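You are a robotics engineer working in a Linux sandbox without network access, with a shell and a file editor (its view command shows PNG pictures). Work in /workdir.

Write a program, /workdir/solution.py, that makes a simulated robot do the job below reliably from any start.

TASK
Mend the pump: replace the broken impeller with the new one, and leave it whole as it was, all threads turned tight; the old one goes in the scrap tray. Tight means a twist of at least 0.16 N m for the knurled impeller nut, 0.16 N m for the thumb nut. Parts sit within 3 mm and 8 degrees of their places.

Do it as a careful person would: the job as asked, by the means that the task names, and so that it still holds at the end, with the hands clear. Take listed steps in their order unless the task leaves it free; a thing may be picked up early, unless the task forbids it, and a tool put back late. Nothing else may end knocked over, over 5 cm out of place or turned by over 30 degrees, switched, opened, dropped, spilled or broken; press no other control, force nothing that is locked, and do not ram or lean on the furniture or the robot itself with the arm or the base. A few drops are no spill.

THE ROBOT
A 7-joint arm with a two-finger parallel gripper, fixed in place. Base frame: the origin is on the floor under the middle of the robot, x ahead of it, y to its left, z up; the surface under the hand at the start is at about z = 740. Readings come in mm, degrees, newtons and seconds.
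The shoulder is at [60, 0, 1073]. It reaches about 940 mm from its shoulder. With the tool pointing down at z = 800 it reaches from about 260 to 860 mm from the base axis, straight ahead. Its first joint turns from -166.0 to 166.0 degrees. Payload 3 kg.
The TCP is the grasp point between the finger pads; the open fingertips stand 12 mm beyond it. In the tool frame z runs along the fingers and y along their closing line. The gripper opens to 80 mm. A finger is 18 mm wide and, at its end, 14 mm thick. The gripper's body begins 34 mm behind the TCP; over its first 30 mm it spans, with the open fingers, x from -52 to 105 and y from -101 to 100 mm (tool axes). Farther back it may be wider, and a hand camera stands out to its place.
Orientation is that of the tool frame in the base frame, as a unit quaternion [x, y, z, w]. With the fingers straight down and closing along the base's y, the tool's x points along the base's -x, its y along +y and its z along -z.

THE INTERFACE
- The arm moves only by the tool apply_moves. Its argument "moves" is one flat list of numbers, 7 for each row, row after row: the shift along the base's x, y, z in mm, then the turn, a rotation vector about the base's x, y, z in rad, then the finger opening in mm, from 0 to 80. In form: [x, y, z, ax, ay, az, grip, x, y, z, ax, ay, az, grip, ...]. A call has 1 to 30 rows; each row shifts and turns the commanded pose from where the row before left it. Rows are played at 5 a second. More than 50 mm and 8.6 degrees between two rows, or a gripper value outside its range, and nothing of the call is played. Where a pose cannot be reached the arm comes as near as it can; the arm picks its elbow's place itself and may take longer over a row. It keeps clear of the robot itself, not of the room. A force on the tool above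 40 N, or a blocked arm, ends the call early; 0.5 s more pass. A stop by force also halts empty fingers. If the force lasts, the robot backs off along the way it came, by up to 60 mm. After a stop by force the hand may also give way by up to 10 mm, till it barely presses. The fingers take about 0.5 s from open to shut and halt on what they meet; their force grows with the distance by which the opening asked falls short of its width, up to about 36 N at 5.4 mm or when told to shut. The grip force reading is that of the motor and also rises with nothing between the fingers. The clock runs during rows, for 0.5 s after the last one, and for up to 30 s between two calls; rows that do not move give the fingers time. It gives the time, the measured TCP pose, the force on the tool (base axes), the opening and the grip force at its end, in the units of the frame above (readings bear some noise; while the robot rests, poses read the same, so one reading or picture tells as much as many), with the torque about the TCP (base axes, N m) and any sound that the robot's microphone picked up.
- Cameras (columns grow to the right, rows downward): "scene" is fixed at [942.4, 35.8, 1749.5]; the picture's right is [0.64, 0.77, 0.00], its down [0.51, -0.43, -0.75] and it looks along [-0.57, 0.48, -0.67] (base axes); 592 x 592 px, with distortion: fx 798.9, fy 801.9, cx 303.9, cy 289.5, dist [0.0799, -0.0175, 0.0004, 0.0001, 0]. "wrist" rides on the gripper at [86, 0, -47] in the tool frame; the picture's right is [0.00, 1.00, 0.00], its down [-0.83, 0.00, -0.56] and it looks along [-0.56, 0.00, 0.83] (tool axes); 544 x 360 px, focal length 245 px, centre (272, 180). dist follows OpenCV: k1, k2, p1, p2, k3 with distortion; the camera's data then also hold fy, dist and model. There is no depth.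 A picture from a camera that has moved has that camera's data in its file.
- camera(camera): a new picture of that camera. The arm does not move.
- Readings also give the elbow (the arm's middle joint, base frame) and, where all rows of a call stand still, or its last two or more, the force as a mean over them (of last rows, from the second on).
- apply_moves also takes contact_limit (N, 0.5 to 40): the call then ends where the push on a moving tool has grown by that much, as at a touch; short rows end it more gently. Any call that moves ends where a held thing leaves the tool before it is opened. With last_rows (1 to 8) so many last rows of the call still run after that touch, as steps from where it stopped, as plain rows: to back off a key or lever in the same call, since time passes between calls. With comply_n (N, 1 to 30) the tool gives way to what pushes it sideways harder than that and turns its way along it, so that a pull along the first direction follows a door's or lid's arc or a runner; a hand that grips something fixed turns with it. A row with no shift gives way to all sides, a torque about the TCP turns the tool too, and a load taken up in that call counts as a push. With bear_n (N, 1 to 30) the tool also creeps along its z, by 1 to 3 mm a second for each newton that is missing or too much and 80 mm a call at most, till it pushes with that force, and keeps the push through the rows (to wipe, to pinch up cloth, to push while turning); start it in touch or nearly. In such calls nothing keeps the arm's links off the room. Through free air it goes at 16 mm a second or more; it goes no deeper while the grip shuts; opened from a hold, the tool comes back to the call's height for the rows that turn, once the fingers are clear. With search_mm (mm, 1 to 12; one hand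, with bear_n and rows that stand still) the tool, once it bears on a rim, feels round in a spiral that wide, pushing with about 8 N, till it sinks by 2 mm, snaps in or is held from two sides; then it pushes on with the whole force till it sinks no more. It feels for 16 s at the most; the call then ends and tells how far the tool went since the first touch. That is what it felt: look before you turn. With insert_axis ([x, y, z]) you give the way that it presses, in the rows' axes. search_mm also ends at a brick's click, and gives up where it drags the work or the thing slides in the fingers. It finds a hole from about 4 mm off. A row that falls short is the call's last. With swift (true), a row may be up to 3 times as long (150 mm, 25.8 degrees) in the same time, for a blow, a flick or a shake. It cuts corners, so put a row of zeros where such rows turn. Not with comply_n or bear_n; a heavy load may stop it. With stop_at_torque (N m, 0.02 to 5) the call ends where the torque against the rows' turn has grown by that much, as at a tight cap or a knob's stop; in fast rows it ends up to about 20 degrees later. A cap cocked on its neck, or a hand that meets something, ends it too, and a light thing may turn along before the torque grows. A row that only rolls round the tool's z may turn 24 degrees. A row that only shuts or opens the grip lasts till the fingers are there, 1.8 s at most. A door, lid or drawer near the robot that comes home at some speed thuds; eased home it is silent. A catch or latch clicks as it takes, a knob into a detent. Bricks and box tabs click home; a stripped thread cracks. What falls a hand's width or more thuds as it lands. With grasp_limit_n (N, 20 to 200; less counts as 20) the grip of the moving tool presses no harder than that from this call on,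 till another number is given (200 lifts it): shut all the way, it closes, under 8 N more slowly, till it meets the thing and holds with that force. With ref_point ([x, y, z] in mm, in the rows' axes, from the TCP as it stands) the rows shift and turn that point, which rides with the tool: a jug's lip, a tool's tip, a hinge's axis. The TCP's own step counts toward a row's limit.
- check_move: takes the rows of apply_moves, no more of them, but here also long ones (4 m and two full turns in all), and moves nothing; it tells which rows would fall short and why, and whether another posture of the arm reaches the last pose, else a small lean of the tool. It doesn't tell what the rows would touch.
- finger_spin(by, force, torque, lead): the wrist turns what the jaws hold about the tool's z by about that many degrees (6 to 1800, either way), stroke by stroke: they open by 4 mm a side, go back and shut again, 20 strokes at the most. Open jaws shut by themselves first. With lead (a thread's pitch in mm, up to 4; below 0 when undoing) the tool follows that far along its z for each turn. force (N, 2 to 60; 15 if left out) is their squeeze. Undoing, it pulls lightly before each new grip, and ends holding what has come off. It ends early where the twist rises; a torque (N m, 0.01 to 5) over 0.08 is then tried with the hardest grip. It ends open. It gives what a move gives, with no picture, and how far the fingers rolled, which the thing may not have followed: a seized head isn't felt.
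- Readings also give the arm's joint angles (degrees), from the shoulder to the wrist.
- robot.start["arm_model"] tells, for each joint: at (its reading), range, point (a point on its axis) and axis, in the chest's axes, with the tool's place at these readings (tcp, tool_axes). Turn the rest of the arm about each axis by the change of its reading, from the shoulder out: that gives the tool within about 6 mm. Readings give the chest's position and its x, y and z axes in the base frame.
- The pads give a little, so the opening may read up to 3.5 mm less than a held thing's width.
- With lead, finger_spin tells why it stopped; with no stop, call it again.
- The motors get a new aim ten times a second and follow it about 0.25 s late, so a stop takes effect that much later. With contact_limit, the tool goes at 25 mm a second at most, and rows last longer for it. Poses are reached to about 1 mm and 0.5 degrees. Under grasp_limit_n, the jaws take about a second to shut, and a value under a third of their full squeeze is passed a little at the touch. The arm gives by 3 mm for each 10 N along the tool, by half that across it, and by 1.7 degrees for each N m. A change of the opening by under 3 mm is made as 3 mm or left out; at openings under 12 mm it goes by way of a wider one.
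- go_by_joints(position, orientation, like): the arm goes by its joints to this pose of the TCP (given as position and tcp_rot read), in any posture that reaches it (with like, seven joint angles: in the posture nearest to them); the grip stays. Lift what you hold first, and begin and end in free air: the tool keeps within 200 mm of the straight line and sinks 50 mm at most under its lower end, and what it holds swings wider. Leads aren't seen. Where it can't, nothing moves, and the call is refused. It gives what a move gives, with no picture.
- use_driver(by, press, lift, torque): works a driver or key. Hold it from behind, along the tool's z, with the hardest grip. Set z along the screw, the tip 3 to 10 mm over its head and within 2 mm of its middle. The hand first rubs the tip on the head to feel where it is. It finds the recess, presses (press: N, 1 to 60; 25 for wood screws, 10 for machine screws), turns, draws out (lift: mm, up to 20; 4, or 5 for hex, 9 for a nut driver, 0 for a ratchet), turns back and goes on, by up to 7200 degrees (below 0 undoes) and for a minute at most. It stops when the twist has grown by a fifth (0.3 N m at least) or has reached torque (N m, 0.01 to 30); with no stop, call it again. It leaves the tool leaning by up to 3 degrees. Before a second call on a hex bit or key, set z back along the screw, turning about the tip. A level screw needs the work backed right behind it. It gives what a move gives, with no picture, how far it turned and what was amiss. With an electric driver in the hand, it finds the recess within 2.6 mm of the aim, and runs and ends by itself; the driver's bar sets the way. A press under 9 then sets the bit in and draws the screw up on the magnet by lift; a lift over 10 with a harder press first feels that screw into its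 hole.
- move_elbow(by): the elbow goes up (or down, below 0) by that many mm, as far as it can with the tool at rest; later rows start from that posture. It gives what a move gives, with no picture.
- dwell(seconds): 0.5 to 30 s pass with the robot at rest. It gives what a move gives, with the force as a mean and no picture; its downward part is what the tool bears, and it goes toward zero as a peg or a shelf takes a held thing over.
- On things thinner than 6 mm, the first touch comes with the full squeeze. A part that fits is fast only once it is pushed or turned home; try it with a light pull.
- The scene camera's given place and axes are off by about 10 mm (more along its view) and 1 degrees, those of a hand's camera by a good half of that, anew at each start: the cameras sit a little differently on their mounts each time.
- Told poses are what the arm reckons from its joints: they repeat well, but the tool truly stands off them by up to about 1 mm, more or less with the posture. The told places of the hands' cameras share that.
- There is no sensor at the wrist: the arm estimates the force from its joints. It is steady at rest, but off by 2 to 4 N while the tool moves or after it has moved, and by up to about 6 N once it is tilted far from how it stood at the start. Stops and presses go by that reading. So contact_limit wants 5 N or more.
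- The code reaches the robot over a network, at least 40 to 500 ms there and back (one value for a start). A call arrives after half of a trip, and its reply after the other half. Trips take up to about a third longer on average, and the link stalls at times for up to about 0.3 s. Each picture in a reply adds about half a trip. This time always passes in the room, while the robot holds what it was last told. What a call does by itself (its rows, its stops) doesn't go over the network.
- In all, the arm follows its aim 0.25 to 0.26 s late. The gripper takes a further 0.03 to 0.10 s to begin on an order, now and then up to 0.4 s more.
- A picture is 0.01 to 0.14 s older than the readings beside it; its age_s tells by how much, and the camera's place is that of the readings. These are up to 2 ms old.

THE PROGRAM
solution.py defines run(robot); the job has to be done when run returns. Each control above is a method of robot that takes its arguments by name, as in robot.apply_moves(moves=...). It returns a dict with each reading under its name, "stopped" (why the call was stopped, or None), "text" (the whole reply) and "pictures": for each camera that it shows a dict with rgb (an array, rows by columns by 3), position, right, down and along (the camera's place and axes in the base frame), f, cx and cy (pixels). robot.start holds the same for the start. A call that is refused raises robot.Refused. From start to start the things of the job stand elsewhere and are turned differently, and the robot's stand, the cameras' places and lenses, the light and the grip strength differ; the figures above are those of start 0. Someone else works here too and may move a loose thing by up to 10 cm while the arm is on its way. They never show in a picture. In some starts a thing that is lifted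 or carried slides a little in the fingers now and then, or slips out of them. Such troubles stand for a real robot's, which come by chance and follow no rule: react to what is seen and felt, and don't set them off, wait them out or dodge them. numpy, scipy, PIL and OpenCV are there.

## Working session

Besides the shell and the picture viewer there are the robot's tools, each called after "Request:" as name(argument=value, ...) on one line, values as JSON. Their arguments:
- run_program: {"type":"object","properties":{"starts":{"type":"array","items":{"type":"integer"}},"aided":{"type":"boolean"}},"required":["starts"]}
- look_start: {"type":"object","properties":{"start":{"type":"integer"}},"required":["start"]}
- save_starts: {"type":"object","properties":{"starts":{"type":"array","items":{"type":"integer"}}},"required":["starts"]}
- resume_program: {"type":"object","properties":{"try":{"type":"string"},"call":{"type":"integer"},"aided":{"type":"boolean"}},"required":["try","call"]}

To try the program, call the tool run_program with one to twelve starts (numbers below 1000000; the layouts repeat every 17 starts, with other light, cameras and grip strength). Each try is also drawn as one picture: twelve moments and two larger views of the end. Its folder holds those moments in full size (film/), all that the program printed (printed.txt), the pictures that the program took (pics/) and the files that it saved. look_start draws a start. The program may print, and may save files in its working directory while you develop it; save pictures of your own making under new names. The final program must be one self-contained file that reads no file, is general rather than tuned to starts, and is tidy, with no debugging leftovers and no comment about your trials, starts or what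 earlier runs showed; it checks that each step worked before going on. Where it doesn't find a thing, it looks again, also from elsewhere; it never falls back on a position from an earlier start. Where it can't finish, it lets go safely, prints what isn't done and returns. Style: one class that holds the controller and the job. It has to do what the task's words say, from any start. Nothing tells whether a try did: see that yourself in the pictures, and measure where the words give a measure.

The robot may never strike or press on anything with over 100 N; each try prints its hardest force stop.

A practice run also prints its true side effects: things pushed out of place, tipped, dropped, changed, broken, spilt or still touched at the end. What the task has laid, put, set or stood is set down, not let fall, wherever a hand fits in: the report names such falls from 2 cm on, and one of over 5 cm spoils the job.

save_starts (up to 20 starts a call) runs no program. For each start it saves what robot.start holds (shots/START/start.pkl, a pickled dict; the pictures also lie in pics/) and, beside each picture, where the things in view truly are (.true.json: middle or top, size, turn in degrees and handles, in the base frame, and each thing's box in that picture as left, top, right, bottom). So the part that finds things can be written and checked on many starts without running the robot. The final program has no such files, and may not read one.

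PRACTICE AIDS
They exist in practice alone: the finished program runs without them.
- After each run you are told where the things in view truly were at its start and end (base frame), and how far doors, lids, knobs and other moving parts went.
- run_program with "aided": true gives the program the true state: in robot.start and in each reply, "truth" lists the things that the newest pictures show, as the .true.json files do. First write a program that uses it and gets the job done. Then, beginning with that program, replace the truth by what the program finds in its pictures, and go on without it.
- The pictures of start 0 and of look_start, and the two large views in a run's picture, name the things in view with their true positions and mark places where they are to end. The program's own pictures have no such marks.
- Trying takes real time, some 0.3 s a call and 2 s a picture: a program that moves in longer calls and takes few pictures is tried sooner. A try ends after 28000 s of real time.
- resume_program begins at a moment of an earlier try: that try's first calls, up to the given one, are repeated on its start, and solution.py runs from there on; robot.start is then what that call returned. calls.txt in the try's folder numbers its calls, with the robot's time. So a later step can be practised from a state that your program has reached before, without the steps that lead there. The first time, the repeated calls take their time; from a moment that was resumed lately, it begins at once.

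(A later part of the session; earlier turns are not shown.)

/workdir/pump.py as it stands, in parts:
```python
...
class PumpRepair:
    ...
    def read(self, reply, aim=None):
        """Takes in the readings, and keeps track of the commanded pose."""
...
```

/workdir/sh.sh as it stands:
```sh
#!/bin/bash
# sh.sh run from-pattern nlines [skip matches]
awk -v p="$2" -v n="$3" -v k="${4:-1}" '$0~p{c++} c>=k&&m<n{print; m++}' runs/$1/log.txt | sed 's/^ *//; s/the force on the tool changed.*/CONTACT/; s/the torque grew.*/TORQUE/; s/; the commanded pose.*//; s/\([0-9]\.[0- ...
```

Request:
run_program(starts=[23,27,28,31,32,33,34,36,38,39,42,46], aided=true)

```text
start 23: the program ran to its end; ended at 1238 s after 624 calls; force stops 0; side effects: none; picture: runs/042_start23/film.png
truly, at the start (base frame, mm): new impeller middle [124.0, 760.0, 753.0], turned 17.0 degrees; suction plate middle [50.0, 615.0, 815.0], turned 0.0 degrees; strainer cage middle [50.0, 615.0, 831.0], turned 0.0 degrees; thumb nut middle [50.0, 669.0, 845.0], turned 0.0 degrees; thumb nut middle [3.0, 588.0, 845.0], turned 0.0 degrees; thumb nut middle [97.0, 588.0, 845.0], turned 0.0 degrees; scrap top [292.0, 619.0, 744.0], turned 121.0 degrees; scrap tray middle [292.0, 619.0, 755.0], turned 121.0 degrees
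truly, at the end (base frame, mm): suction plate middle [50.0, 615.0, 815.0], turned 0.0 degrees; strainer cage middle [50.0, 616.0, 831.0], turned 0.0 degrees; thumb nut middle [50.0, 669.0, 845.0], turned 95.0 degrees; thumb nut middle [3.0, 588.0, 845.0], turned 113.0 degrees; thumb nut middle [97.0, 588.0, 845.0], turned 110.0 degrees; broken impeller middle [292.0, 619.0, 757.0], turned 70.0 degrees; scrap top [292.0, 619.0, 744.0], turned 121.0 degrees; leaflet middle [141.0, 951.0, 873.0], turned -2.0 degrees; scrap tray middle [292.0, 619.0, 755.0], turned 121.0 degrees
The pump is mended, and the broken impeller lies in the scrap tray.
t 1238.3 pics 73 calls 624

start 27: the program ran to its end; ended at 1326 s after 626 calls; force stops 0; side effects: none; picture: runs/042_start27/film.png
truly, at the start (base frame, mm): new impeller middle [313.0, 490.0, 753.0], turned 179.0 degrees; suction plate middle [200.0, 615.0, 815.0], turned 0.0 degrees; strainer cage middle [200.0, 615.0, 831.0], turned 0.0 degrees; thumb nut middle [200.0, 669.0, 845.0], turned 0.0 degrees; thumb nut middle [153.0, 588.0, 845.0], turned 0.0 degrees; thumb nut middle [247.0, 588.0, 845.0], turned 0.0 degrees; scrap top [363.0, 632.0, 744.0], turned 0.0 degrees
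truly, at the end (base frame, mm): suction plate middle [200.0, 615.0, 815.0], turned 0.0 degrees; strainer cage middle [200.0, 615.0, 831.0], turned 0.0 degrees; thumb nut middle [200.0, 669.0, 845.0], turned 114.0 degrees; thumb nut middle [153.0, 588.0, 845.0], turned 115.0 degrees; thumb nut middle [247.0, 588.0, 845.0], turned 114.0 degrees; broken impeller middle [362.0, 632.0, 757.0], turned 64.0 degrees; scrap top [363.0, 632.0, 744.0], turned 0.0 degrees; leaflet middle [233.0, 904.0, 873.0], turned 10.0 degrees; scrap tray middle [363.0, 632.0, 755.0], turned 0.0 degrees
The pump is mended, and the broken impeller lies in the scrap tray.
t 1325.5 pics 75 calls 626

start 28: the program ran to its end; ended at 1284 s after 635 calls; force stops 0; side effects: none; picture: runs/042_start28/film.png
truly, at the start (base frame, mm): new impeller middle [221.0, 496.0, 753.0], turned -159.0 degrees; suction plate middle [100.0, 665.0, 815.0], turned 0.0 degrees; strainer cage middle [100.0, 665.0, 831.0], turned 0.0 degrees; thumb nut middle [100.0, 719.0, 845.0], turned 0.0 degrees; thumb nut middle [53.0, 638.0, 845.0], turned 0.0 degrees; thumb nut middle [147.0, 638.0, 845.0], turned 0.0 degrees; scrap top [305.0, 653.0, 744.0], turned 125.0 degrees; scrap tray middle [305.0, 653.0, 755.0], turned 125.0 degrees
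truly, at the end (base frame, mm): suction plate middle [100.0, 666.0, 815.0], turned 0.0 degrees; strainer cage middle [100.0, 666.0, 831.0], turned 0.0 degrees; thumb nut middle [100.0, 719.0, 845.0], turned 102.0 degrees; thumb nut middle [53.0, 638.0, 845.0], turned 107.0 degrees; thumb nut middle [147.0, 638.0, 845.0], turned 97.0 degrees; broken impeller middle [305.0, 652.0, 757.0], turned 70.0 degrees; scrap top [305.0, 653.0, 744.0], turned 125.0 degrees; leaflet middle [217.0, 965.0, 873.0], turned 2.0 degrees; scrap tray middle [305.0, 653.0, 755.0], turned 125.0 degrees
The pump is mended, and the broken impeller lies in the scrap tray.
t 1284.2 pics 73 calls 635

start 31: the program ran to its end; ended at 1339 s after 630 calls; force stops 1, the hardest at 40 N; side effects: none; picture: runs/042_start31/film.png
truly, at the start (base frame, mm): new impeller middle [361.0, 593.0, 753.0], turned -104.0 degrees; suction plate middle [200.0, 715.0, 815.0], turned 0.0 degrees; strainer cage middle [200.0, 715.0, 831.0], turned 0.0 degrees; thumb nut middle [200.0, 769.0, 845.0], turned 0.0 degrees; thumb nut middle [153.0, 688.0, 845.0], turned 0.0 degrees; thumb nut middle [247.0, 688.0, 845.0], turned 0.0 degrees; scrap top [401.0, 781.0, 744.0], turned 21.0 degrees
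truly, at the end (base frame, mm): suction plate middle [200.0, 716.0, 815.0], turned 0.0 degrees; strainer cage middle [200.0, 716.0, 831.0], turned 0.0 degrees; thumb nut middle [200.0, 769.0, 845.0], turned 114.0 degrees; thumb nut middle [153.0, 688.0, 845.0], turned 100.0 degrees; thumb nut middle [247.0, 688.0, 845.0], turned 116.0 degrees; broken impeller middle [399.0, 766.0, 757.0], turned 127.0 degrees; scrap top [401.0, 781.0, 744.0], turned 21.0 degrees; leaflet middle [175.0, 1002.0, 873.0], turned 7.0 degrees; scrap tray middle [401.0, 781.0, 755.0], turned 21.0 degrees
574 TROUBLE the new impeller slipped out of the fingers
593 SCAN new impeller L48 True r197 z13 tilt0 | true err [-1.1, -0.2, -0.9] tilt 0
The pump is mended, and the broken impeller lies in the scrap tray.
t 1338.5 pics 79 calls 630

start 32: the program ran to its end; ended at 1483 s after 688 calls; force stops 1, the hardest at 40 N; side effects: none; picture: runs/042_start32/film.png
truly, at the start (base frame, mm): new impeller middle [291.0, 583.0, 753.0], turned -8.0 degrees; suction plate middle [150.0, 665.0, 815.0], turned 0.0 degrees; strainer cage middle [150.0, 665.0, 831.0], turned 0.0 degrees; thumb nut middle [150.0, 719.0, 845.0], turned 0.0 degrees; thumb nut middle [103.0, 638.0, 845.0], turned 0.0 degrees; thumb nut middle [197.0, 638.0, 845.0], turned 0.0 degrees; scrap top [375.0, 769.0, 744.0], turned 16.0 degrees
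truly, at the end (base frame, mm): suction plate middle [151.0, 666.0, 815.0], turned 0.0 degrees; strainer cage middle [150.0, 666.0, 831.0], turned 0.0 degrees; thumb nut middle [150.0, 719.0, 845.0], turned 113.0 degrees; thumb nut middle [103.0, 638.0, 845.0], turned 63.0 degrees; thumb nut middle [197.0, 638.0, 845.0], turned -128.0 degrees; broken impeller middle [370.0, 757.0, 757.0], turned 147.0 degrees; scrap top [375.0, 768.0, 744.0], turned 16.0 degrees; leaflet middle [95.0, 981.0, 873.0], turned 6.0 degrees; scrap tray middle [375.0, 768.0, 755.0], turned 16.0 degrees
630 TROUBLE the fingers missed the new impeller
651 SCAN new impeller L47 True r168 z13 tilt0 | true err [2.4, -2.3, -1.4] tilt 0
676 SCAN new impeller L51 True r166 z14 tilt0 | true err [0.8, -1.2, -0.9] tilt 0
The pump is mended, and the broken impeller lies in the scrap tray.
t 1483.2 pics 84 calls 688

start 33: the program ran to its end; ended at 1271 s after 665 calls; force stops 1, the hardest at 40 N; side effects: none; picture: runs/042_start33/film.png
truly, at the start (base frame, mm): new impeller middle [161.0, 476.0, 753.0], turned 87.0 degrees; suction plate middle [150.0, 615.0, 815.0], turned 0.0 degrees; strainer cage middle [150.0, 615.0, 831.0], turned 0.0 degrees; thumb nut middle [150.0, 669.0, 845.0], turned 0.0 degrees; thumb nut middle [103.0, 588.0, 845.0], turned 0.0 degrees; thumb nut middle [197.0, 588.0, 845.0], turned 0.0 degrees; scrap top [389.0, 662.0, 744.0], turned -99.0 degrees; scrap tray middle [389.0, 662.0, 755.0], turned -99.0 degrees
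truly, at the end (base frame, mm): suction plate middle [150.0, 616.0, 815.0], turned 0.0 degrees; strainer cage middle [150.0, 616.0, 831.0], turned 0.0 degrees; thumb nut middle [150.0, 669.0, 845.0], turned 116.0 degrees; thumb nut middle [103.0, 588.0, 845.0], turned 88.0 degrees; thumb nut middle [197.0, 588.0, 845.0], turned 115.0 degrees; broken impeller middle [390.0, 661.0, 757.0], turned 44.0 degrees; scrap top [389.0, 662.0, 744.0], turned -99.0 degrees; leaflet middle [64.0, 836.0, 873.0], turned -4.0 degrees; scrap tray middle [389.0, 662.0, 755.0], turned -99.0 degrees
359 slid suction plate [-0.2, 0.0, 23.1, -0.3]
535 TROUBLE the new impeller slipped out of the fingers
551 SCAN new impeller L50 True r148 z14 tilt0 | true err [-0.4, -0.5, -0.4] tilt 0
574 slid new impeller [0.2, 0.0, 32.3, 0.0]
The pump is mended, and the broken impeller lies in the scrap tray.
t 1270.7 pics 81 calls 665

start 34: the program ran to its end; ended at 1449 s after 674 calls; force stops 0; side effects: none; picture: runs/042_start34/film.png
truly, at the start (base frame, mm): new impeller middle [315.0, 517.0, 753.0], turned 45.0 degrees; suction plate middle [200.0, 665.0, 815.0], turned 0.0 degrees; strainer cage middle [200.0, 665.0, 831.0], turned 0.0 degrees; thumb nut middle [200.0, 719.0, 845.0], turned 0.0 degrees; thumb nut middle [153.0, 638.0, 845.0], turned 0.0 degrees; thumb nut middle [247.0, 638.0, 845.0], turned 0.0 degrees; scrap top [395.0, 687.0, 744.0], turned -63.0 degrees
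truly, at the end (base frame, mm): suction plate middle [200.0, 666.0, 815.0], turned 0.0 degrees; strainer cage middle [200.0, 666.0, 831.0], turned 0.0 degrees; thumb nut middle [200.0, 719.0, 845.0], turned 99.0 degrees; thumb nut middle [153.0, 638.0, 845.0], turned 99.0 degrees; thumb nut middle [247.0, 638.0, 845.0], turned 75.0 degrees; broken impeller middle [394.0, 687.0, 757.0], turned 64.0 degrees; scrap top [395.0, 687.0, 744.0], turned -63.0 degrees; scrap tray middle [395.0, 687.0, 755.0], turned -63.0 degrees; leaflet middle [288.0, 994.0, 873.0], turned -8.0 degrees
856 TROUBLE the fingers missed the thumb nut 3
879 SCAN thumb nut 3 L63 True r350 z7 tilt1 | true err [-0.1, -0.3, -0.3] tilt 0
905 SCAN thumb nut 3 L67 True r350 z7 tilt1 | true err [-0.3, -0.1, -0.2] tilt 0
The pump is mended, and the broken impeller lies in the scrap tray.
t 1448.7 pics 82 calls 674

start 36: the program ran to its end; ended at 1274 s after 636 calls; force stops 0; side effects: none; picture: runs/042_start36/film.png
truly, at the start (base frame, mm): new impeller middle [182.0, 569.0, 753.0], turned 136.0 degrees; suction plate middle [50.0, 715.0, 815.0], turned 0.0 degrees; strainer cage middle [50.0, 715.0, 831.0], turned 0.0 degrees; thumb nut middle [50.0, 769.0, 845.0], turned 0.0 degrees; thumb nut middle [3.0, 688.0, 845.0], turned 0.0 degrees; thumb nut middle [97.0, 688.0, 845.0], turned 0.0 degrees; scrap top [254.0, 759.0, 744.0], turned -177.0 degrees
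truly, at the end (base frame, mm): suction plate middle [50.0, 715.0, 815.0], turned 0.0 degrees; strainer cage middle [50.0, 715.0, 831.0], turned 0.0 degrees; thumb nut middle [50.0, 769.0, 845.0], turned 111.0 degrees; thumb nut middle [3.0, 688.0, 845.0], turned 110.0 degrees; thumb nut middle [97.0, 688.0, 845.0], turned 98.0 degrees; broken impeller middle [252.0, 750.0, 757.0], turned 36.0 degrees; scrap top [254.0, 759.0, 744.0], turned -177.0 degrees; leaflet middle [142.0, 1004.0, 873.0], turned 12.0 degrees; scrap tray middle [254.0, 759.0, 755.0], turned -177.0 degrees
The pump is mended, and the broken impeller lies in the scrap tray.
t 1274.3 pics 76 calls 636

start 38: the program ran to its end; ended at 1368 s after 623 calls; force stops 1, the hardest at 40 N; side effects: none; picture: runs/042_start38/film.png
truly, at the start (base frame, mm): new impeller middle [317.0, 569.0, 753.0], turned 128.0 degrees; suction plate middle [150.0, 665.0, 815.0], turned 0.0 degrees; strainer cage middle [150.0, 665.0, 831.0], turned 0.0 degrees; thumb nut middle [150.0, 719.0, 845.0], turned 0.0 degrees; thumb nut middle [103.0, 638.0, 845.0], turned 0.0 degrees; thumb nut middle [197.0, 638.0, 845.0], turned 0.0 degrees; scrap top [384.0, 739.0, 744.0], turned -4.0 degrees
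truly, at the end (base frame, mm): suction plate middle [150.0, 666.0, 815.0], turned 0.0 degrees; strainer cage middle [151.0, 665.0, 831.0], turned 0.0 degrees; thumb nut middle [150.0, 719.0, 845.0], turned 114.0 degrees; thumb nut middle [103.0, 638.0, 845.0], turned 106.0 degrees; thumb nut middle [197.0, 638.0, 845.0], turned 101.0 degrees; broken impeller middle [381.0, 730.0, 757.0], turned -73.0 degrees; scrap top [384.0, 739.0, 744.0], turned -4.0 degrees; leaflet middle [248.0, 922.0, 873.0], turned -1.0 degrees; scrap tray middle [384.0, 739.0, 755.0], turned -4.0 degrees
610 slid new impeller [-0.0, 0.0, 29.1, 0.2]
The pump is mended, and the broken impeller lies in the scrap tray.
t 1368.3 pics 76 calls 623

start 39: the program ran to its end; ended at 1374 s after 644 calls; force stops 1, the hardest at 40 N; side effects: none; picture: runs/042_start39/film.png
truly, at the start (base frame, mm): new impeller middle [264.0, 509.0, 753.0], turned 27.0 degrees; suction plate middle [100.0, 615.0, 815.0], turned 0.0 degrees; strainer cage middle [100.0, 615.0, 831.0], turned 0.0 degrees; thumb nut middle [100.0, 669.0, 845.0], turned 0.0 degrees; thumb nut middle [53.0, 588.0, 845.0], turned 0.0 degrees; thumb nut middle [147.0, 588.0, 845.0], turned 0.0 degrees; scrap top [295.0, 667.0, 744.0], turned 25.0 degrees; scrap tray middle [295.0, 667.0, 755.0], turned 25.0 degrees
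truly, at the end (base frame, mm): suction plate middle [101.0, 616.0, 815.0], turned 0.0 degrees; strainer cage middle [100.0, 615.0, 831.0], turned 0.0 degrees; thumb nut middle [100.0, 669.0, 845.0], turned 102.0 degrees; thumb nut middle [53.0, 588.0, 845.0], turned 110.0 degrees; thumb nut middle [147.0, 588.0, 845.0], turned 109.0 degrees; broken impeller middle [296.0, 668.0, 757.0], turned 70.0 degrees; scrap top [295.0, 667.0, 744.0], turned 25.0 degrees; leaflet middle [15.0, 922.0, 873.0], turned 12.0 degrees; scrap tray middle [295.0, 667.0, 755.0], turned 25.0 degrees
617 TROUBLE the hand was held up on its way
805 slid suction plate [0.1, -0.0, 21.6, -0.1]
The pump is mended, and the broken impeller lies in the scrap tray.
t 1373.7 pics 74 calls 644

start 42: the program ran to its end; ended at 1351 s after 669 calls; force stops 1, the hardest at 40 N; side effects: none; picture: runs/042_start42/film.png
truly, at the start (base frame, mm): new impeller middle [257.0, 452.0, 753.0], turned 115.0 degrees; suction plate middle [50.0, 615.0, 815.0], turned 0.0 degrees; strainer cage middle [50.0, 615.0, 831.0], turned 0.0 degrees; thumb nut middle [50.0, 669.0, 845.0], turned 0.0 degrees; thumb nut middle [3.0, 588.0, 845.0], turned 0.0 degrees; thumb nut middle [97.0, 588.0, 845.0], turned 0.0 degrees; scrap top [245.0, 662.0, 744.0], turned -105.0 degrees; scrap tray middle [245.0, 662.0, 755.0], turned -105.0 degrees
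truly, at the end (base frame, mm): suction plate middle [50.0, 615.0, 815.0], turned 0.0 degrees; strainer cage middle [50.0, 615.0, 831.0], turned 0.0 degrees; thumb nut middle [50.0, 669.0, 845.0], turned 124.0 degrees; thumb nut middle [3.0, 588.0, 845.0], turned -81.0 degrees; thumb nut middle [97.0, 588.0, 845.0], turned 112.0 degrees; broken impeller middle [241.0, 663.0, 757.0], turned 34.0 degrees; scrap top [245.0, 662.0, 744.0], turned -105.0 degrees; scrap tray middle [245.0, 662.0, 755.0], turned -105.0 degrees; leaflet middle [164.0, 933.0, 873.0], turned -8.0 degrees
223 TROUBLE the thumb nut 2 slipped out of the fingers
243 SCAN thumb nut 2 L19 True r242 z7 tilt1 | true err [-0.4, -0.4, 0.3] tilt 0
392 TROUBLE the suction plate slipped out of the fingers
512 slid impeller nut [-0.7, 0.0, 19.3, 0.0]
957 TROUBLE the thumb nut 2 slipped out of the fingers
976 SCAN thumb nut 2 L73 True r143 z7 tilt2 | true err [0.0, -0.5, 0.4] tilt 180
The pump is mended, and the broken impeller lies in the scrap tray.
t 1350.5 pics 84 calls 669

start 46: the program ran to its end; ended at 1364 s after 653 calls; force stops 0; side effects: none; picture: runs/042_start46/film.png
truly, at the start (base frame, mm): new impeller middle [113.0, 442.0, 753.0], turned -173.0 degrees; suction plate middle [150.0, 565.0, 815.0], turned 0.0 degrees; strainer cage middle [150.0, 565.0, 831.0], turned 0.0 degrees; thumb nut middle [150.0, 619.0, 845.0], turned 0.0 degrees; thumb nut middle [103.0, 538.0, 845.0], turned 0.0 degrees; thumb nut middle [197.0, 538.0, 845.0], turned 0.0 degrees; scrap top [386.0, 628.0, 744.0], turned -28.0 degrees
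truly, at the end (base frame, mm): suction plate middle [151.0, 565.0, 815.0], turned 0.0 degrees; strainer cage middle [150.0, 565.0, 831.0], turned 0.0 degrees; thumb nut middle [150.0, 619.0, 845.0], turned -8.0 degrees; thumb nut middle [103.0, 538.0, 845.0], turned 111.0 degrees; thumb nut middle [197.0, 538.0, 845.0], turned 110.0 degrees; broken impeller middle [383.0, 630.0, 757.0], turned 23.0 degrees; scrap top [386.0, 628.0, 744.0], turned -28.0 degrees; leaflet middle [64.0, 818.0, 873.0], turned 2.0 degrees; scrap tray middle [386.0, 628.0, 755.0], turned -28.0 degrees
1076 SCAN thumb nut 1 L71 True r171 z7 tilt1 | true err [0.4, -0.2, 0.1] tilt 0
1126 SCAN thumb nut 1 L75 True r197 z7 tilt1 | true err [0.7, -0.1, 0.1] tilt 0
1126 TROUBLE the thumb nut 1 needs a new grip
The pump is mended, and the broken impeller lies in the scrap tray.
t 1363.7 pics 82 calls 653
```

```bash
cd /workdir && cat > tq.py <<'EOF'
import re,sys,glob
for d in sorted(glob.glob('runs/%s_start*'%sys.argv[1])):
    log=open(d+'/log.txt').read(); out=[]
    for m in re.finditer(r'>torque_down (.*)\n((?: {4,}.*\n)+)',log):
        spins=re.findall(r'finger_spin.*Tz (\S+) .*?j3 \S+ (.*)',m[2]); tz=re.findall(r'a-1\d\d g0 .*Tz (\S+) w (\S+)',m[2])
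        out.append('%s:%d/%s'%(m[1][-1],len(spins),tz[-1][0] if tz else '?'))
    seats=re.findall(r'seat (thumb nut \d|impeller nut|new impeller|suction plate|strainer cage) True .* d \[\S+, \S+, (\S+)\]',log)
    print(d[5:],' '.join(out),'|',' '.join(s[1] for s in seats[-7:]))
EOF
python3 tq.py 042; grep -h "passed its limit" -B3 runs/042_start*/log.txt | grep -E ">|passed" | sed 's/^ *//' | cut -c1-150
```

```text
042_start23 t:1/0.30 3:1/0.42 2:1/0.28 1:1/0.31 3:1/0.36 2:1/0.31 1:1/0.25 | 0.0 0.4 -0.0 -0.2 0.5 0.4 -0.2
042_start27 t:1/0.18 3:1/0.31 2:1/0.36 1:1/0.33 3:1/0.40 2:1/0.18 1:1/0.23 | -0.2 -0.4 -0.0 -0.6 0.0 -0.1 -0.4
042_start28 t:1/0.23 3:1/0.06 2:1/0.08 1:1/0.04 3:1/0.31 2:1/0.02 1:1/0.14 | -0.1 0.2 0.5 -0.2 0.2 -0.0 0.5
042_start31 t:1/0.42 3:1/0.29 2:1/0.32 1:1/0.11 3:1/0.13 2:1/0.07 1:1/0.10 | 0.2 -0.6 0.1 -0.2 -0.3 0.2 -0.2
042_start32 t:1/0.37 3:1/0.15 2:1/0.09 1:1/0.18 3:1/-0.03 2:1/0.23 1:1/0.20 | 0.4 0.1 0.4 -0.1 0.0 0.3 0.4
042_start33 t:1/0.08 3:1/0.16 2:1/0.18 1:1/0.16 3:1/0.19 2:1/0.31 1:1/-0.01 | 0.2 -1.1 -0.2 -0.4 -0.3 -0.6 -0.2
042_start34 t:1/0.25 3:1/0.36 2:1/0.14 1:1/0.01 3:1/0.29 2:1/0.13 1:1/0.07 | 0.5 -0.3 0.3 -0.3 0.2 0.2 0.1
042_start36 t:1/0.29 3:1/0.14 2:1/0.34 1:1/0.43 3:1/0.10 2:1/0.07 1:1/0.02 | 0.2 -0.3 -0.1 -0.3 -0.4 -0.6 -0.5
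042_start38 t:1/0.17 3:1/0.35 2:1/0.15 1:1/0.26 3:1/0.09 2:1/0.30 1:1/0.26 | 0.2 0.2 0.3 -0.1 -0.1 0.3 0.2
042_start39 t:1/0.06 3:1/0.30 2:1/0.26 1:1/0.11 3:1/0.13 2:1/0.08 1:1/0.16 | 0.2 -0.1 -0.1 -0.3 -0.1 0.0 -0.3
042_start42 t:1/0.12 3:1/0.13 2:1/0.31 1:1/0.19 3:1/0.20 2:1/0.24 1:1/0.12 | 0.4 0.3 0.3 -0.2 -0.4 -0.0 0.1
042_start46 t:1/-0.10 3:1/0.09 2:1/0.22 1:1/0.20 3:1/0.11 2:1/0.39 1:1/0.29 | 0.0 -0.2 -0.2 -0.5 -0.1 0.2 0.0
>settle [198.9, 715.0, 851.2, 90.0, 0.0, 0.0]
#324 626.80 1r [-0.0, 0.1, 0.3] a0 g14  -> (198.90 714.70 850.70) F (-2.30 0.50 -0.80) Tz 0.09 w 14.40 gf 0.00 j3 16.90 
#325 628.90 13r [0.0, 0.0, -25.9] a0 g14 {'contact_limit': 6} -> (199.10 714.60 844.00) F (-1.00 1.00 -0.30) Tz -0.11 w 14.40 gf 0.10 j3 16.80 stopped
#326 631.10 15r [0.0, 0.0, 0.0] a0 g14 {'bear_n': 28} -> (198.90 715.80 826.20) F (-3.10 0.50 -1.20) Tz 0.07 w 14.40 gf 0.00 j3 16.40 stopped in row 8
#351 716.50 1r [-0.0, 0.1, 0.4] a-0 g14  -> (150.90 664.20 848.20) F (-1.60 -0.70 -0.20) Tz 0.06 w 14.50 gf 0.10 j3 16.40 
#352 717.50 1r [-0.1, 0.1, 0.6] a-0 g14  -> (151.10 664.10 849.30) F (-1.70 0.10 -0.80) Tz 0.08 w 14.50 gf 0.10 j3 16.50 
#353 719.60 13r [0.0, 0.0, -24.9] a0 g14 {'contact_limit': 6} -> (151.20 663.90 841.90) F (-0.60 0.10 0.30) Tz 0.04 w 14.50 gf 0.30 j3 16.30 stopped i
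#354 721.50 15r [0.0, 0.0, 0.0] a0 g14 {'bear_n': 28} -> (150.60 664.70 825.30) F (-0.90 0.60 0.40) Tz 0.04 w 14.50 gf 0.20 j3 15.90 stopped in row 6:
>settle [149.7, 614.3, 851.6, 89.8, 0.0, 0.0]
#341 587.50 1r [-0.0, 0.2, 0.0] a0 g14  -> (149.40 614.20 851.70) F (1.00 -0.50 0.30) Tz -0.11 w 14.20 gf 0.00 j3 21.40 
#342 589.30 14r [0.0, 0.0, -26.6] a0 g14 {'contact_limit': 6} -> (149.40 613.90 844.30) F (0.20 0.20 2.40) Tz -0.05 w 14.20 gf 0.60 j3 21.10 stopped i
#343 592.20 15r [0.0, 0.0, 0.0] a0 g14 {'bear_n': 28} -> (150.10 614.90 825.60) F (0.70 0.70 1.90) Tz -0.02 w 14.20 gf 0.00 j3 20.30 stopped in row 12
#310 627.20 1r [-0.0, -0.2, 0.7] a0 g14  -> (149.70 665.00 850.30) F (-0.10 -0.40 -0.30) Tz -0.18 w 14.30 gf 0.00 j3 27.30 
#311 628.20 1r [-0.0, 0.0, -0.1] a-0 g14  -> (149.60 665.10 850.60) F (3.10 0.50 -2.10) Tz -0.19 w 14.30 gf 0.00 j3 27.10 
#312 630.20 13r [0.0, 0.0, -24.9] a0 g14 {'contact_limit': 6} -> (149.60 665.60 842.90) F (-0.90 -1.40 0.10) Tz -0.09 w 14.30 gf 0.00 j3 26.80 stopped
#313 632.20 15r [0.0, 0.0, 0.0] a0 g14 {'bear_n': 28} -> (149.40 665.20 826.30) F (-0.50 0.20 1.40) Tz -0.01 w 14.30 gf 0.00 j3 25.90 stopped in row 7
#304 609.70 1r [-0.2, 0.2, 0.3] a0 g14  -> (100.60 614.50 849.70) F (0.50 -0.60 -2.60) Tz 0.05 w 14.40 gf 0.00 j3 27.50 
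#305 612.00 13r [0.0, 0.0, -24.2] a0 g14 {'contact_limit': 6} -> (100.40 614.40 842.20) F (1.90 0.60 -2.20) Tz 0.03 w 14.40 gf 0.00 j3 27.10 stopped i
#306 615.70 15r [0.0, 0.0, 0.0] a0 g14 {'bear_n': 28} -> (100.60 615.10 826.10) F (1.00 -11.50 28.20) Tz 0.05 w 14.40 gf 0.20 j3 26.10 
#307 616.80 3r [-0.3, -0.3, 24.1] a-0 g14  -> (100.70 614.70 826.20) F (0.70 -1.00 0.60) Tz 0.07 w 14.40 gf 0.10 j3 26.10 stopped in row 2: the force 
#328 611.30 1r [0.0, 0.3, 0.4] a0 g14  -> (49.90 615.40 851.50) F (0.60 0.70 -0.30) Tz -0.14 w 14.60 gf 0.00 j3 31.00 
#329 612.20 1r [0.0, -0.3, -0.4] a-0 g14  -> (49.80 614.60 850.50) F (-0.80 0.70 -0.50) Tz -0.03 w 14.60 gf 0.00 j3 30.90 
#330 614.00 13r [0.0, 0.0, -25.0] a0 g14 {'contact_limit': 6} -> (49.90 615.10 843.00) F (1.80 0.80 0.80) Tz 0.00 w 14.60 gf 0.10 j3 30.30 stopped in 
#331 616.40 15r [0.0, 0.0, 0.0] a0 g14 {'bear_n': 28} -> (50.30 615.10 826.20) F (0.30 0.30 1.50) Tz 0.07 w 14.60 gf 0.10 j3 29.10 stopped in row 9: t
```

```bash
cd /workdir && ./sh.sh 042_start32 '>put_on new impeller' 22; echo; ./sh.sh 042_start34 '>put_on thumb nut 3' 20; echo; ./sh.sh 042_start46 '>put_on thumb nut 1' 8;  grep -B6 "held up" runs/042_start39/log.txt | sed 's/^ *//' | cut -c1-220
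```

```text
>put_on new impeller
seat new impeller False ([0.0, 0.0, -0.0, 0.6] 0.68) d [144.7, -80.5, -47.0] truth [291.0, 583.0, 739.5] yaw -8.0 tilt 0 err [4.5, 0.8, -1.1]
>pick new impeller
>pick_level new impeller
best new impeller (0.0 [295.5, 583.8, 764.0, 87.0, 0.0, 0.0]) gaps [-2.0, 8.6, 28.7, 37.8] stretch 550.94 t 0.0
best new impeller (0.6 [295.5, 583.8, 764.0, 147.0, 0.0, 0.0]) gaps [29.6, 30.1, 38.9, 49.2] stretch 550.94 t 0.0
#299 621.7 16r [-87.5, -120.3, -4.1] a-91 g36  -> (261.9 605.6 838.6) F (0.7 -0.4 -0.1) Tz 0.07 w 36.3 
#300 LOOK 46 [261.9, 605.6, 838.6, 147.2, 0.0, -0.0]
search new impeller view46 R 10 ([291.9, 582.7, 738.4] -7.14 0.82) truth [291.0, 583.0, 739.5] yaw -8.0 tilt 0 err [0.9, -0.3, -1.1] t 0.07
best new impeller (0.0 [291.9, 582.7, 764.0, 82.9, 0.0, 0.0]) gaps [-1.5, 8.6, 25.6, 34.8] stretch 548.61 t 0.0
best new impeller (0.6 [291.9, 582.7, 764.0, 142.9, 0.0, 0.0]) gaps [31.0, 33.5, 34.2, 45.8] stretch 548.61 t 0.0
>reach_down new impeller [291.9, 582.7, 764.0, 142.9, 0.0, 0.0]
#301 623.2 1r [29.6, -22.7, 0.0] a-4 g36  -> (291.1 582.9 838.2) F (-0.8 0.3 -1.6) Tz 0.15 w 36.3 
#302 624.4 2r [0.2, -0.1, -55.3] a-0 g36  -> (291.9 582.7 783.0) F (-0.8 -1.3 -1.3) Tz 0.04 w 36.3 
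#303 626.2 4r [0.0, 0.0, -18.3] a0 g36 cl8} -> (291.6 582.6 764.6) F (-0.9 0.1 1.3) Tz 0.09 w 36.3 
>settle [291.9, 582.7, 764.0, 142.9, 0.0, 0.0]
#304 627.2 1r [0.1, 0.0, -0.9] a-0 g36  -> (291.6 582.7 763.7) F (-1.5 0.5 0.0) Tz 0.04 w 36.3 
#305 628.4 1r [0.0, 0.0, 0.0] a0 g0  -> (291.6 582.8 763.8) F (-1.6 0.5 -0.1) Tz 0.04 w 0.0 
#306 629.6 1r [0.0, 0.0, 0.0] a0 g46  -> (291.6 582.8 763.8) F (-1.5 0.5 -0.1) Tz 0.04 w 45.8 
TROUBLE RuntimeError('the fingers missed the new impeller')
scene truth [["new impeller", [229.0, 519.0, 753.0], 0], ["suction plate", [440.0, 570.0, 749.0], 0], ["strainer cage", [-45.0, 616.0, 761.0], 0], ["knurled impeller nut"
#308 631.7 dwell {'seconds': 1.0} -> (291.7 582.8 763.8) F (-1.6 0.5 0.0) Tz 0.03 w 45.8 

>put_on thumb nut 3
seat thumb nut 3 False ([0.4, 0.2, 0.2] 0.86) d [173.9, -97.9, -98.0] truth [421.0, 540.0, 740.0] yaw 83.0 tilt 0 err [-0.5, -0.0, -0.3]
>pick thumb nut 3
>pick_level thumb nut 3
best thumb nut 3 (0.45 [420.5, 540.0, 754.2, 141.0, 0.0, 0.0]) gaps [27.5, 38.5, 49.4, 66.1] stretch 572.23 t 0.01
#431 844.2 9r [186.1, -110.8, -97.9] a51 g36  -> (385.0 568.3 828.5) F (1.1 0.0 0.2) Tz -0.05 w 36.3 
#433 LOOK 62 [385.0, 568.3, 828.5, 140.7, 0.0, 0.1]
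search thumb nut 3 view62 R 10 ([420.5, 540.2, 739.7] -39.79 0.96) truth [421.0, 540.0, 740.0] yaw 83.0 tilt 0 err [-0.5, 0.2, -0.3] t 0.01
best thumb nut 3 (0.45 [420.5, 540.2, 754.2, 141.0, 0.0, 0.0]) gaps [27.5, 38.5, 49.3, 65.9] stretch 572.37 t 0.01
>reach_down thumb nut 3 [420.5, 540.2, 754.2, 141.0, 0.0, 0.0]
#434 846.4 2r [35.1, -28.2, 0.0] a0 g36  -> (420.6 539.8 828.7) F (-0.2 0.0 -2.0) Tz -0.2 w 36.3 
#435 847.6 2r [-0.0, 0.1, -57.2] a0 g36  -> (420.7 539.8 771.9) F (-0.9 0.0 0.9) Tz -0.05 w 36.3 
#436 849.2 4r [0.0, 0.0, -16.6] a0 g36 cl8} -> (420.6 540.2 755.3) F (1.3 1.4 -0.8) Tz 0.14 w 36.3 
>settle [420.5, 540.2, 754.2, 141.0, 0.0, 0.0]
#437 850.2 1r [-0.1, 0.1, -1.0] a0 g36  -> (420.8 540.4 754.4) F (1.1 1.6 -0.6) Tz 0.22 w 36.3 
#438 851.3 1r [-0.2, -0.2, -0.2] a-0 g36  -> (419.8 539.8 754.1) F (0.4 1.5 0.1) Tz -0.03 w 36.3 
#439 852.4 1r [0.5, 0.2, 0.0] a0 g36  -> (421.3 540.2 754.2) F (-0.1 1.1 0.1) Tz 0.15 w 36.3 
#440 853.4 1r [-0.6, -0.0, -0.0] a0 g36  -> (420.2 540.1 753.9) F (0.7 1.4 0.5) Tz 0.09 w 36.3 
#441 854.6 1r [0.0, 0.0, 0.0] a0 g0  -> (420.3 540.2 754.0) F (0.7 1.4 0.4) Tz 0.07 w 0.0 
#442 856.0 1r [0.0, 0.0, 0.0] a0 g46  -> (420.3 540.2 754.0) F (0.7 1.4 0.3) Tz 0.09 w 45.5 

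>put_on thumb nut 1
seat thumb nut 1 False ([0.1, 0.1, 0.2] 0.96) d [-146.2, 35.1, -98.0] truth [4.0, 654.0, 740.0] yaw 3.0 tilt 0 err [0.1, 0.0, 0.2]
>pick thumb nut 1
>pick_level thumb nut 1
best thumb nut 1 (1.2 [4.1, 654.0, 754.7, 69.0, 0.0, 0.0]) gaps [2.1, 3.2, 3.4, 4.2] stretch 579.05 t 0.01
>locate thumb nut 1
>look_round thumb nut 1 [4.1, 654.0, 740.2] 200 200
#525 1066.1 12r [-98.4, 57.1, 12.3] a-92 g36  -> (4.7 595.7 940.3) F (1.7 -0.5 -0.1) Tz -0.03 w 36.5 
#303 608.80 1r [0.0, 0.0, 0.0] a0 g14  -> (100.70 614.50 849.70) F (0.50 -0.50 -2.60) Tz 0.05 w 14.40 gf 0.10 j3 27.50 
>settle [100.3, 614.8, 850.2, 89.8, 0.0, 0.0]
#304 609.70 1r [-0.2, 0.2, 0.3] a0 g14  -> (100.60 614.50 849.70) F (0.50 -0.60 -2.60) Tz 0.05 w 14.40 gf 0.00 j3 27.50 
#305 612.00 13r [0.0, 0.0, -24.2] a0 g14 {'contact_limit': 6} -> (100.40 614.40 842.20) F (1.90 0.60 -2.20) Tz 0.03 w 14.40 gf 0.00 j3 27.10 stopped in row 7: the force on the tool changed by as much as was asked; the co
#306 615.70 15r [0.0, 0.0, 0.0] a0 g14 {'bear_n': 28} -> (100.60 615.10 826.10) F (1.00 -11.50 28.20) Tz 0.05 w 14.40 gf 0.20 j3 26.10 
#307 616.80 3r [-0.3, -0.3, 24.1] a-0 g14  -> (100.70 614.70 826.20) F (0.70 -1.00 0.60) Tz 0.07 w 14.40 gf 0.10 j3 26.10 stopped in row 2: the force on the tool passed its limit at 40 N (the readings are from after the 
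TROUBLE RuntimeError('the hand was held up on its way')
```

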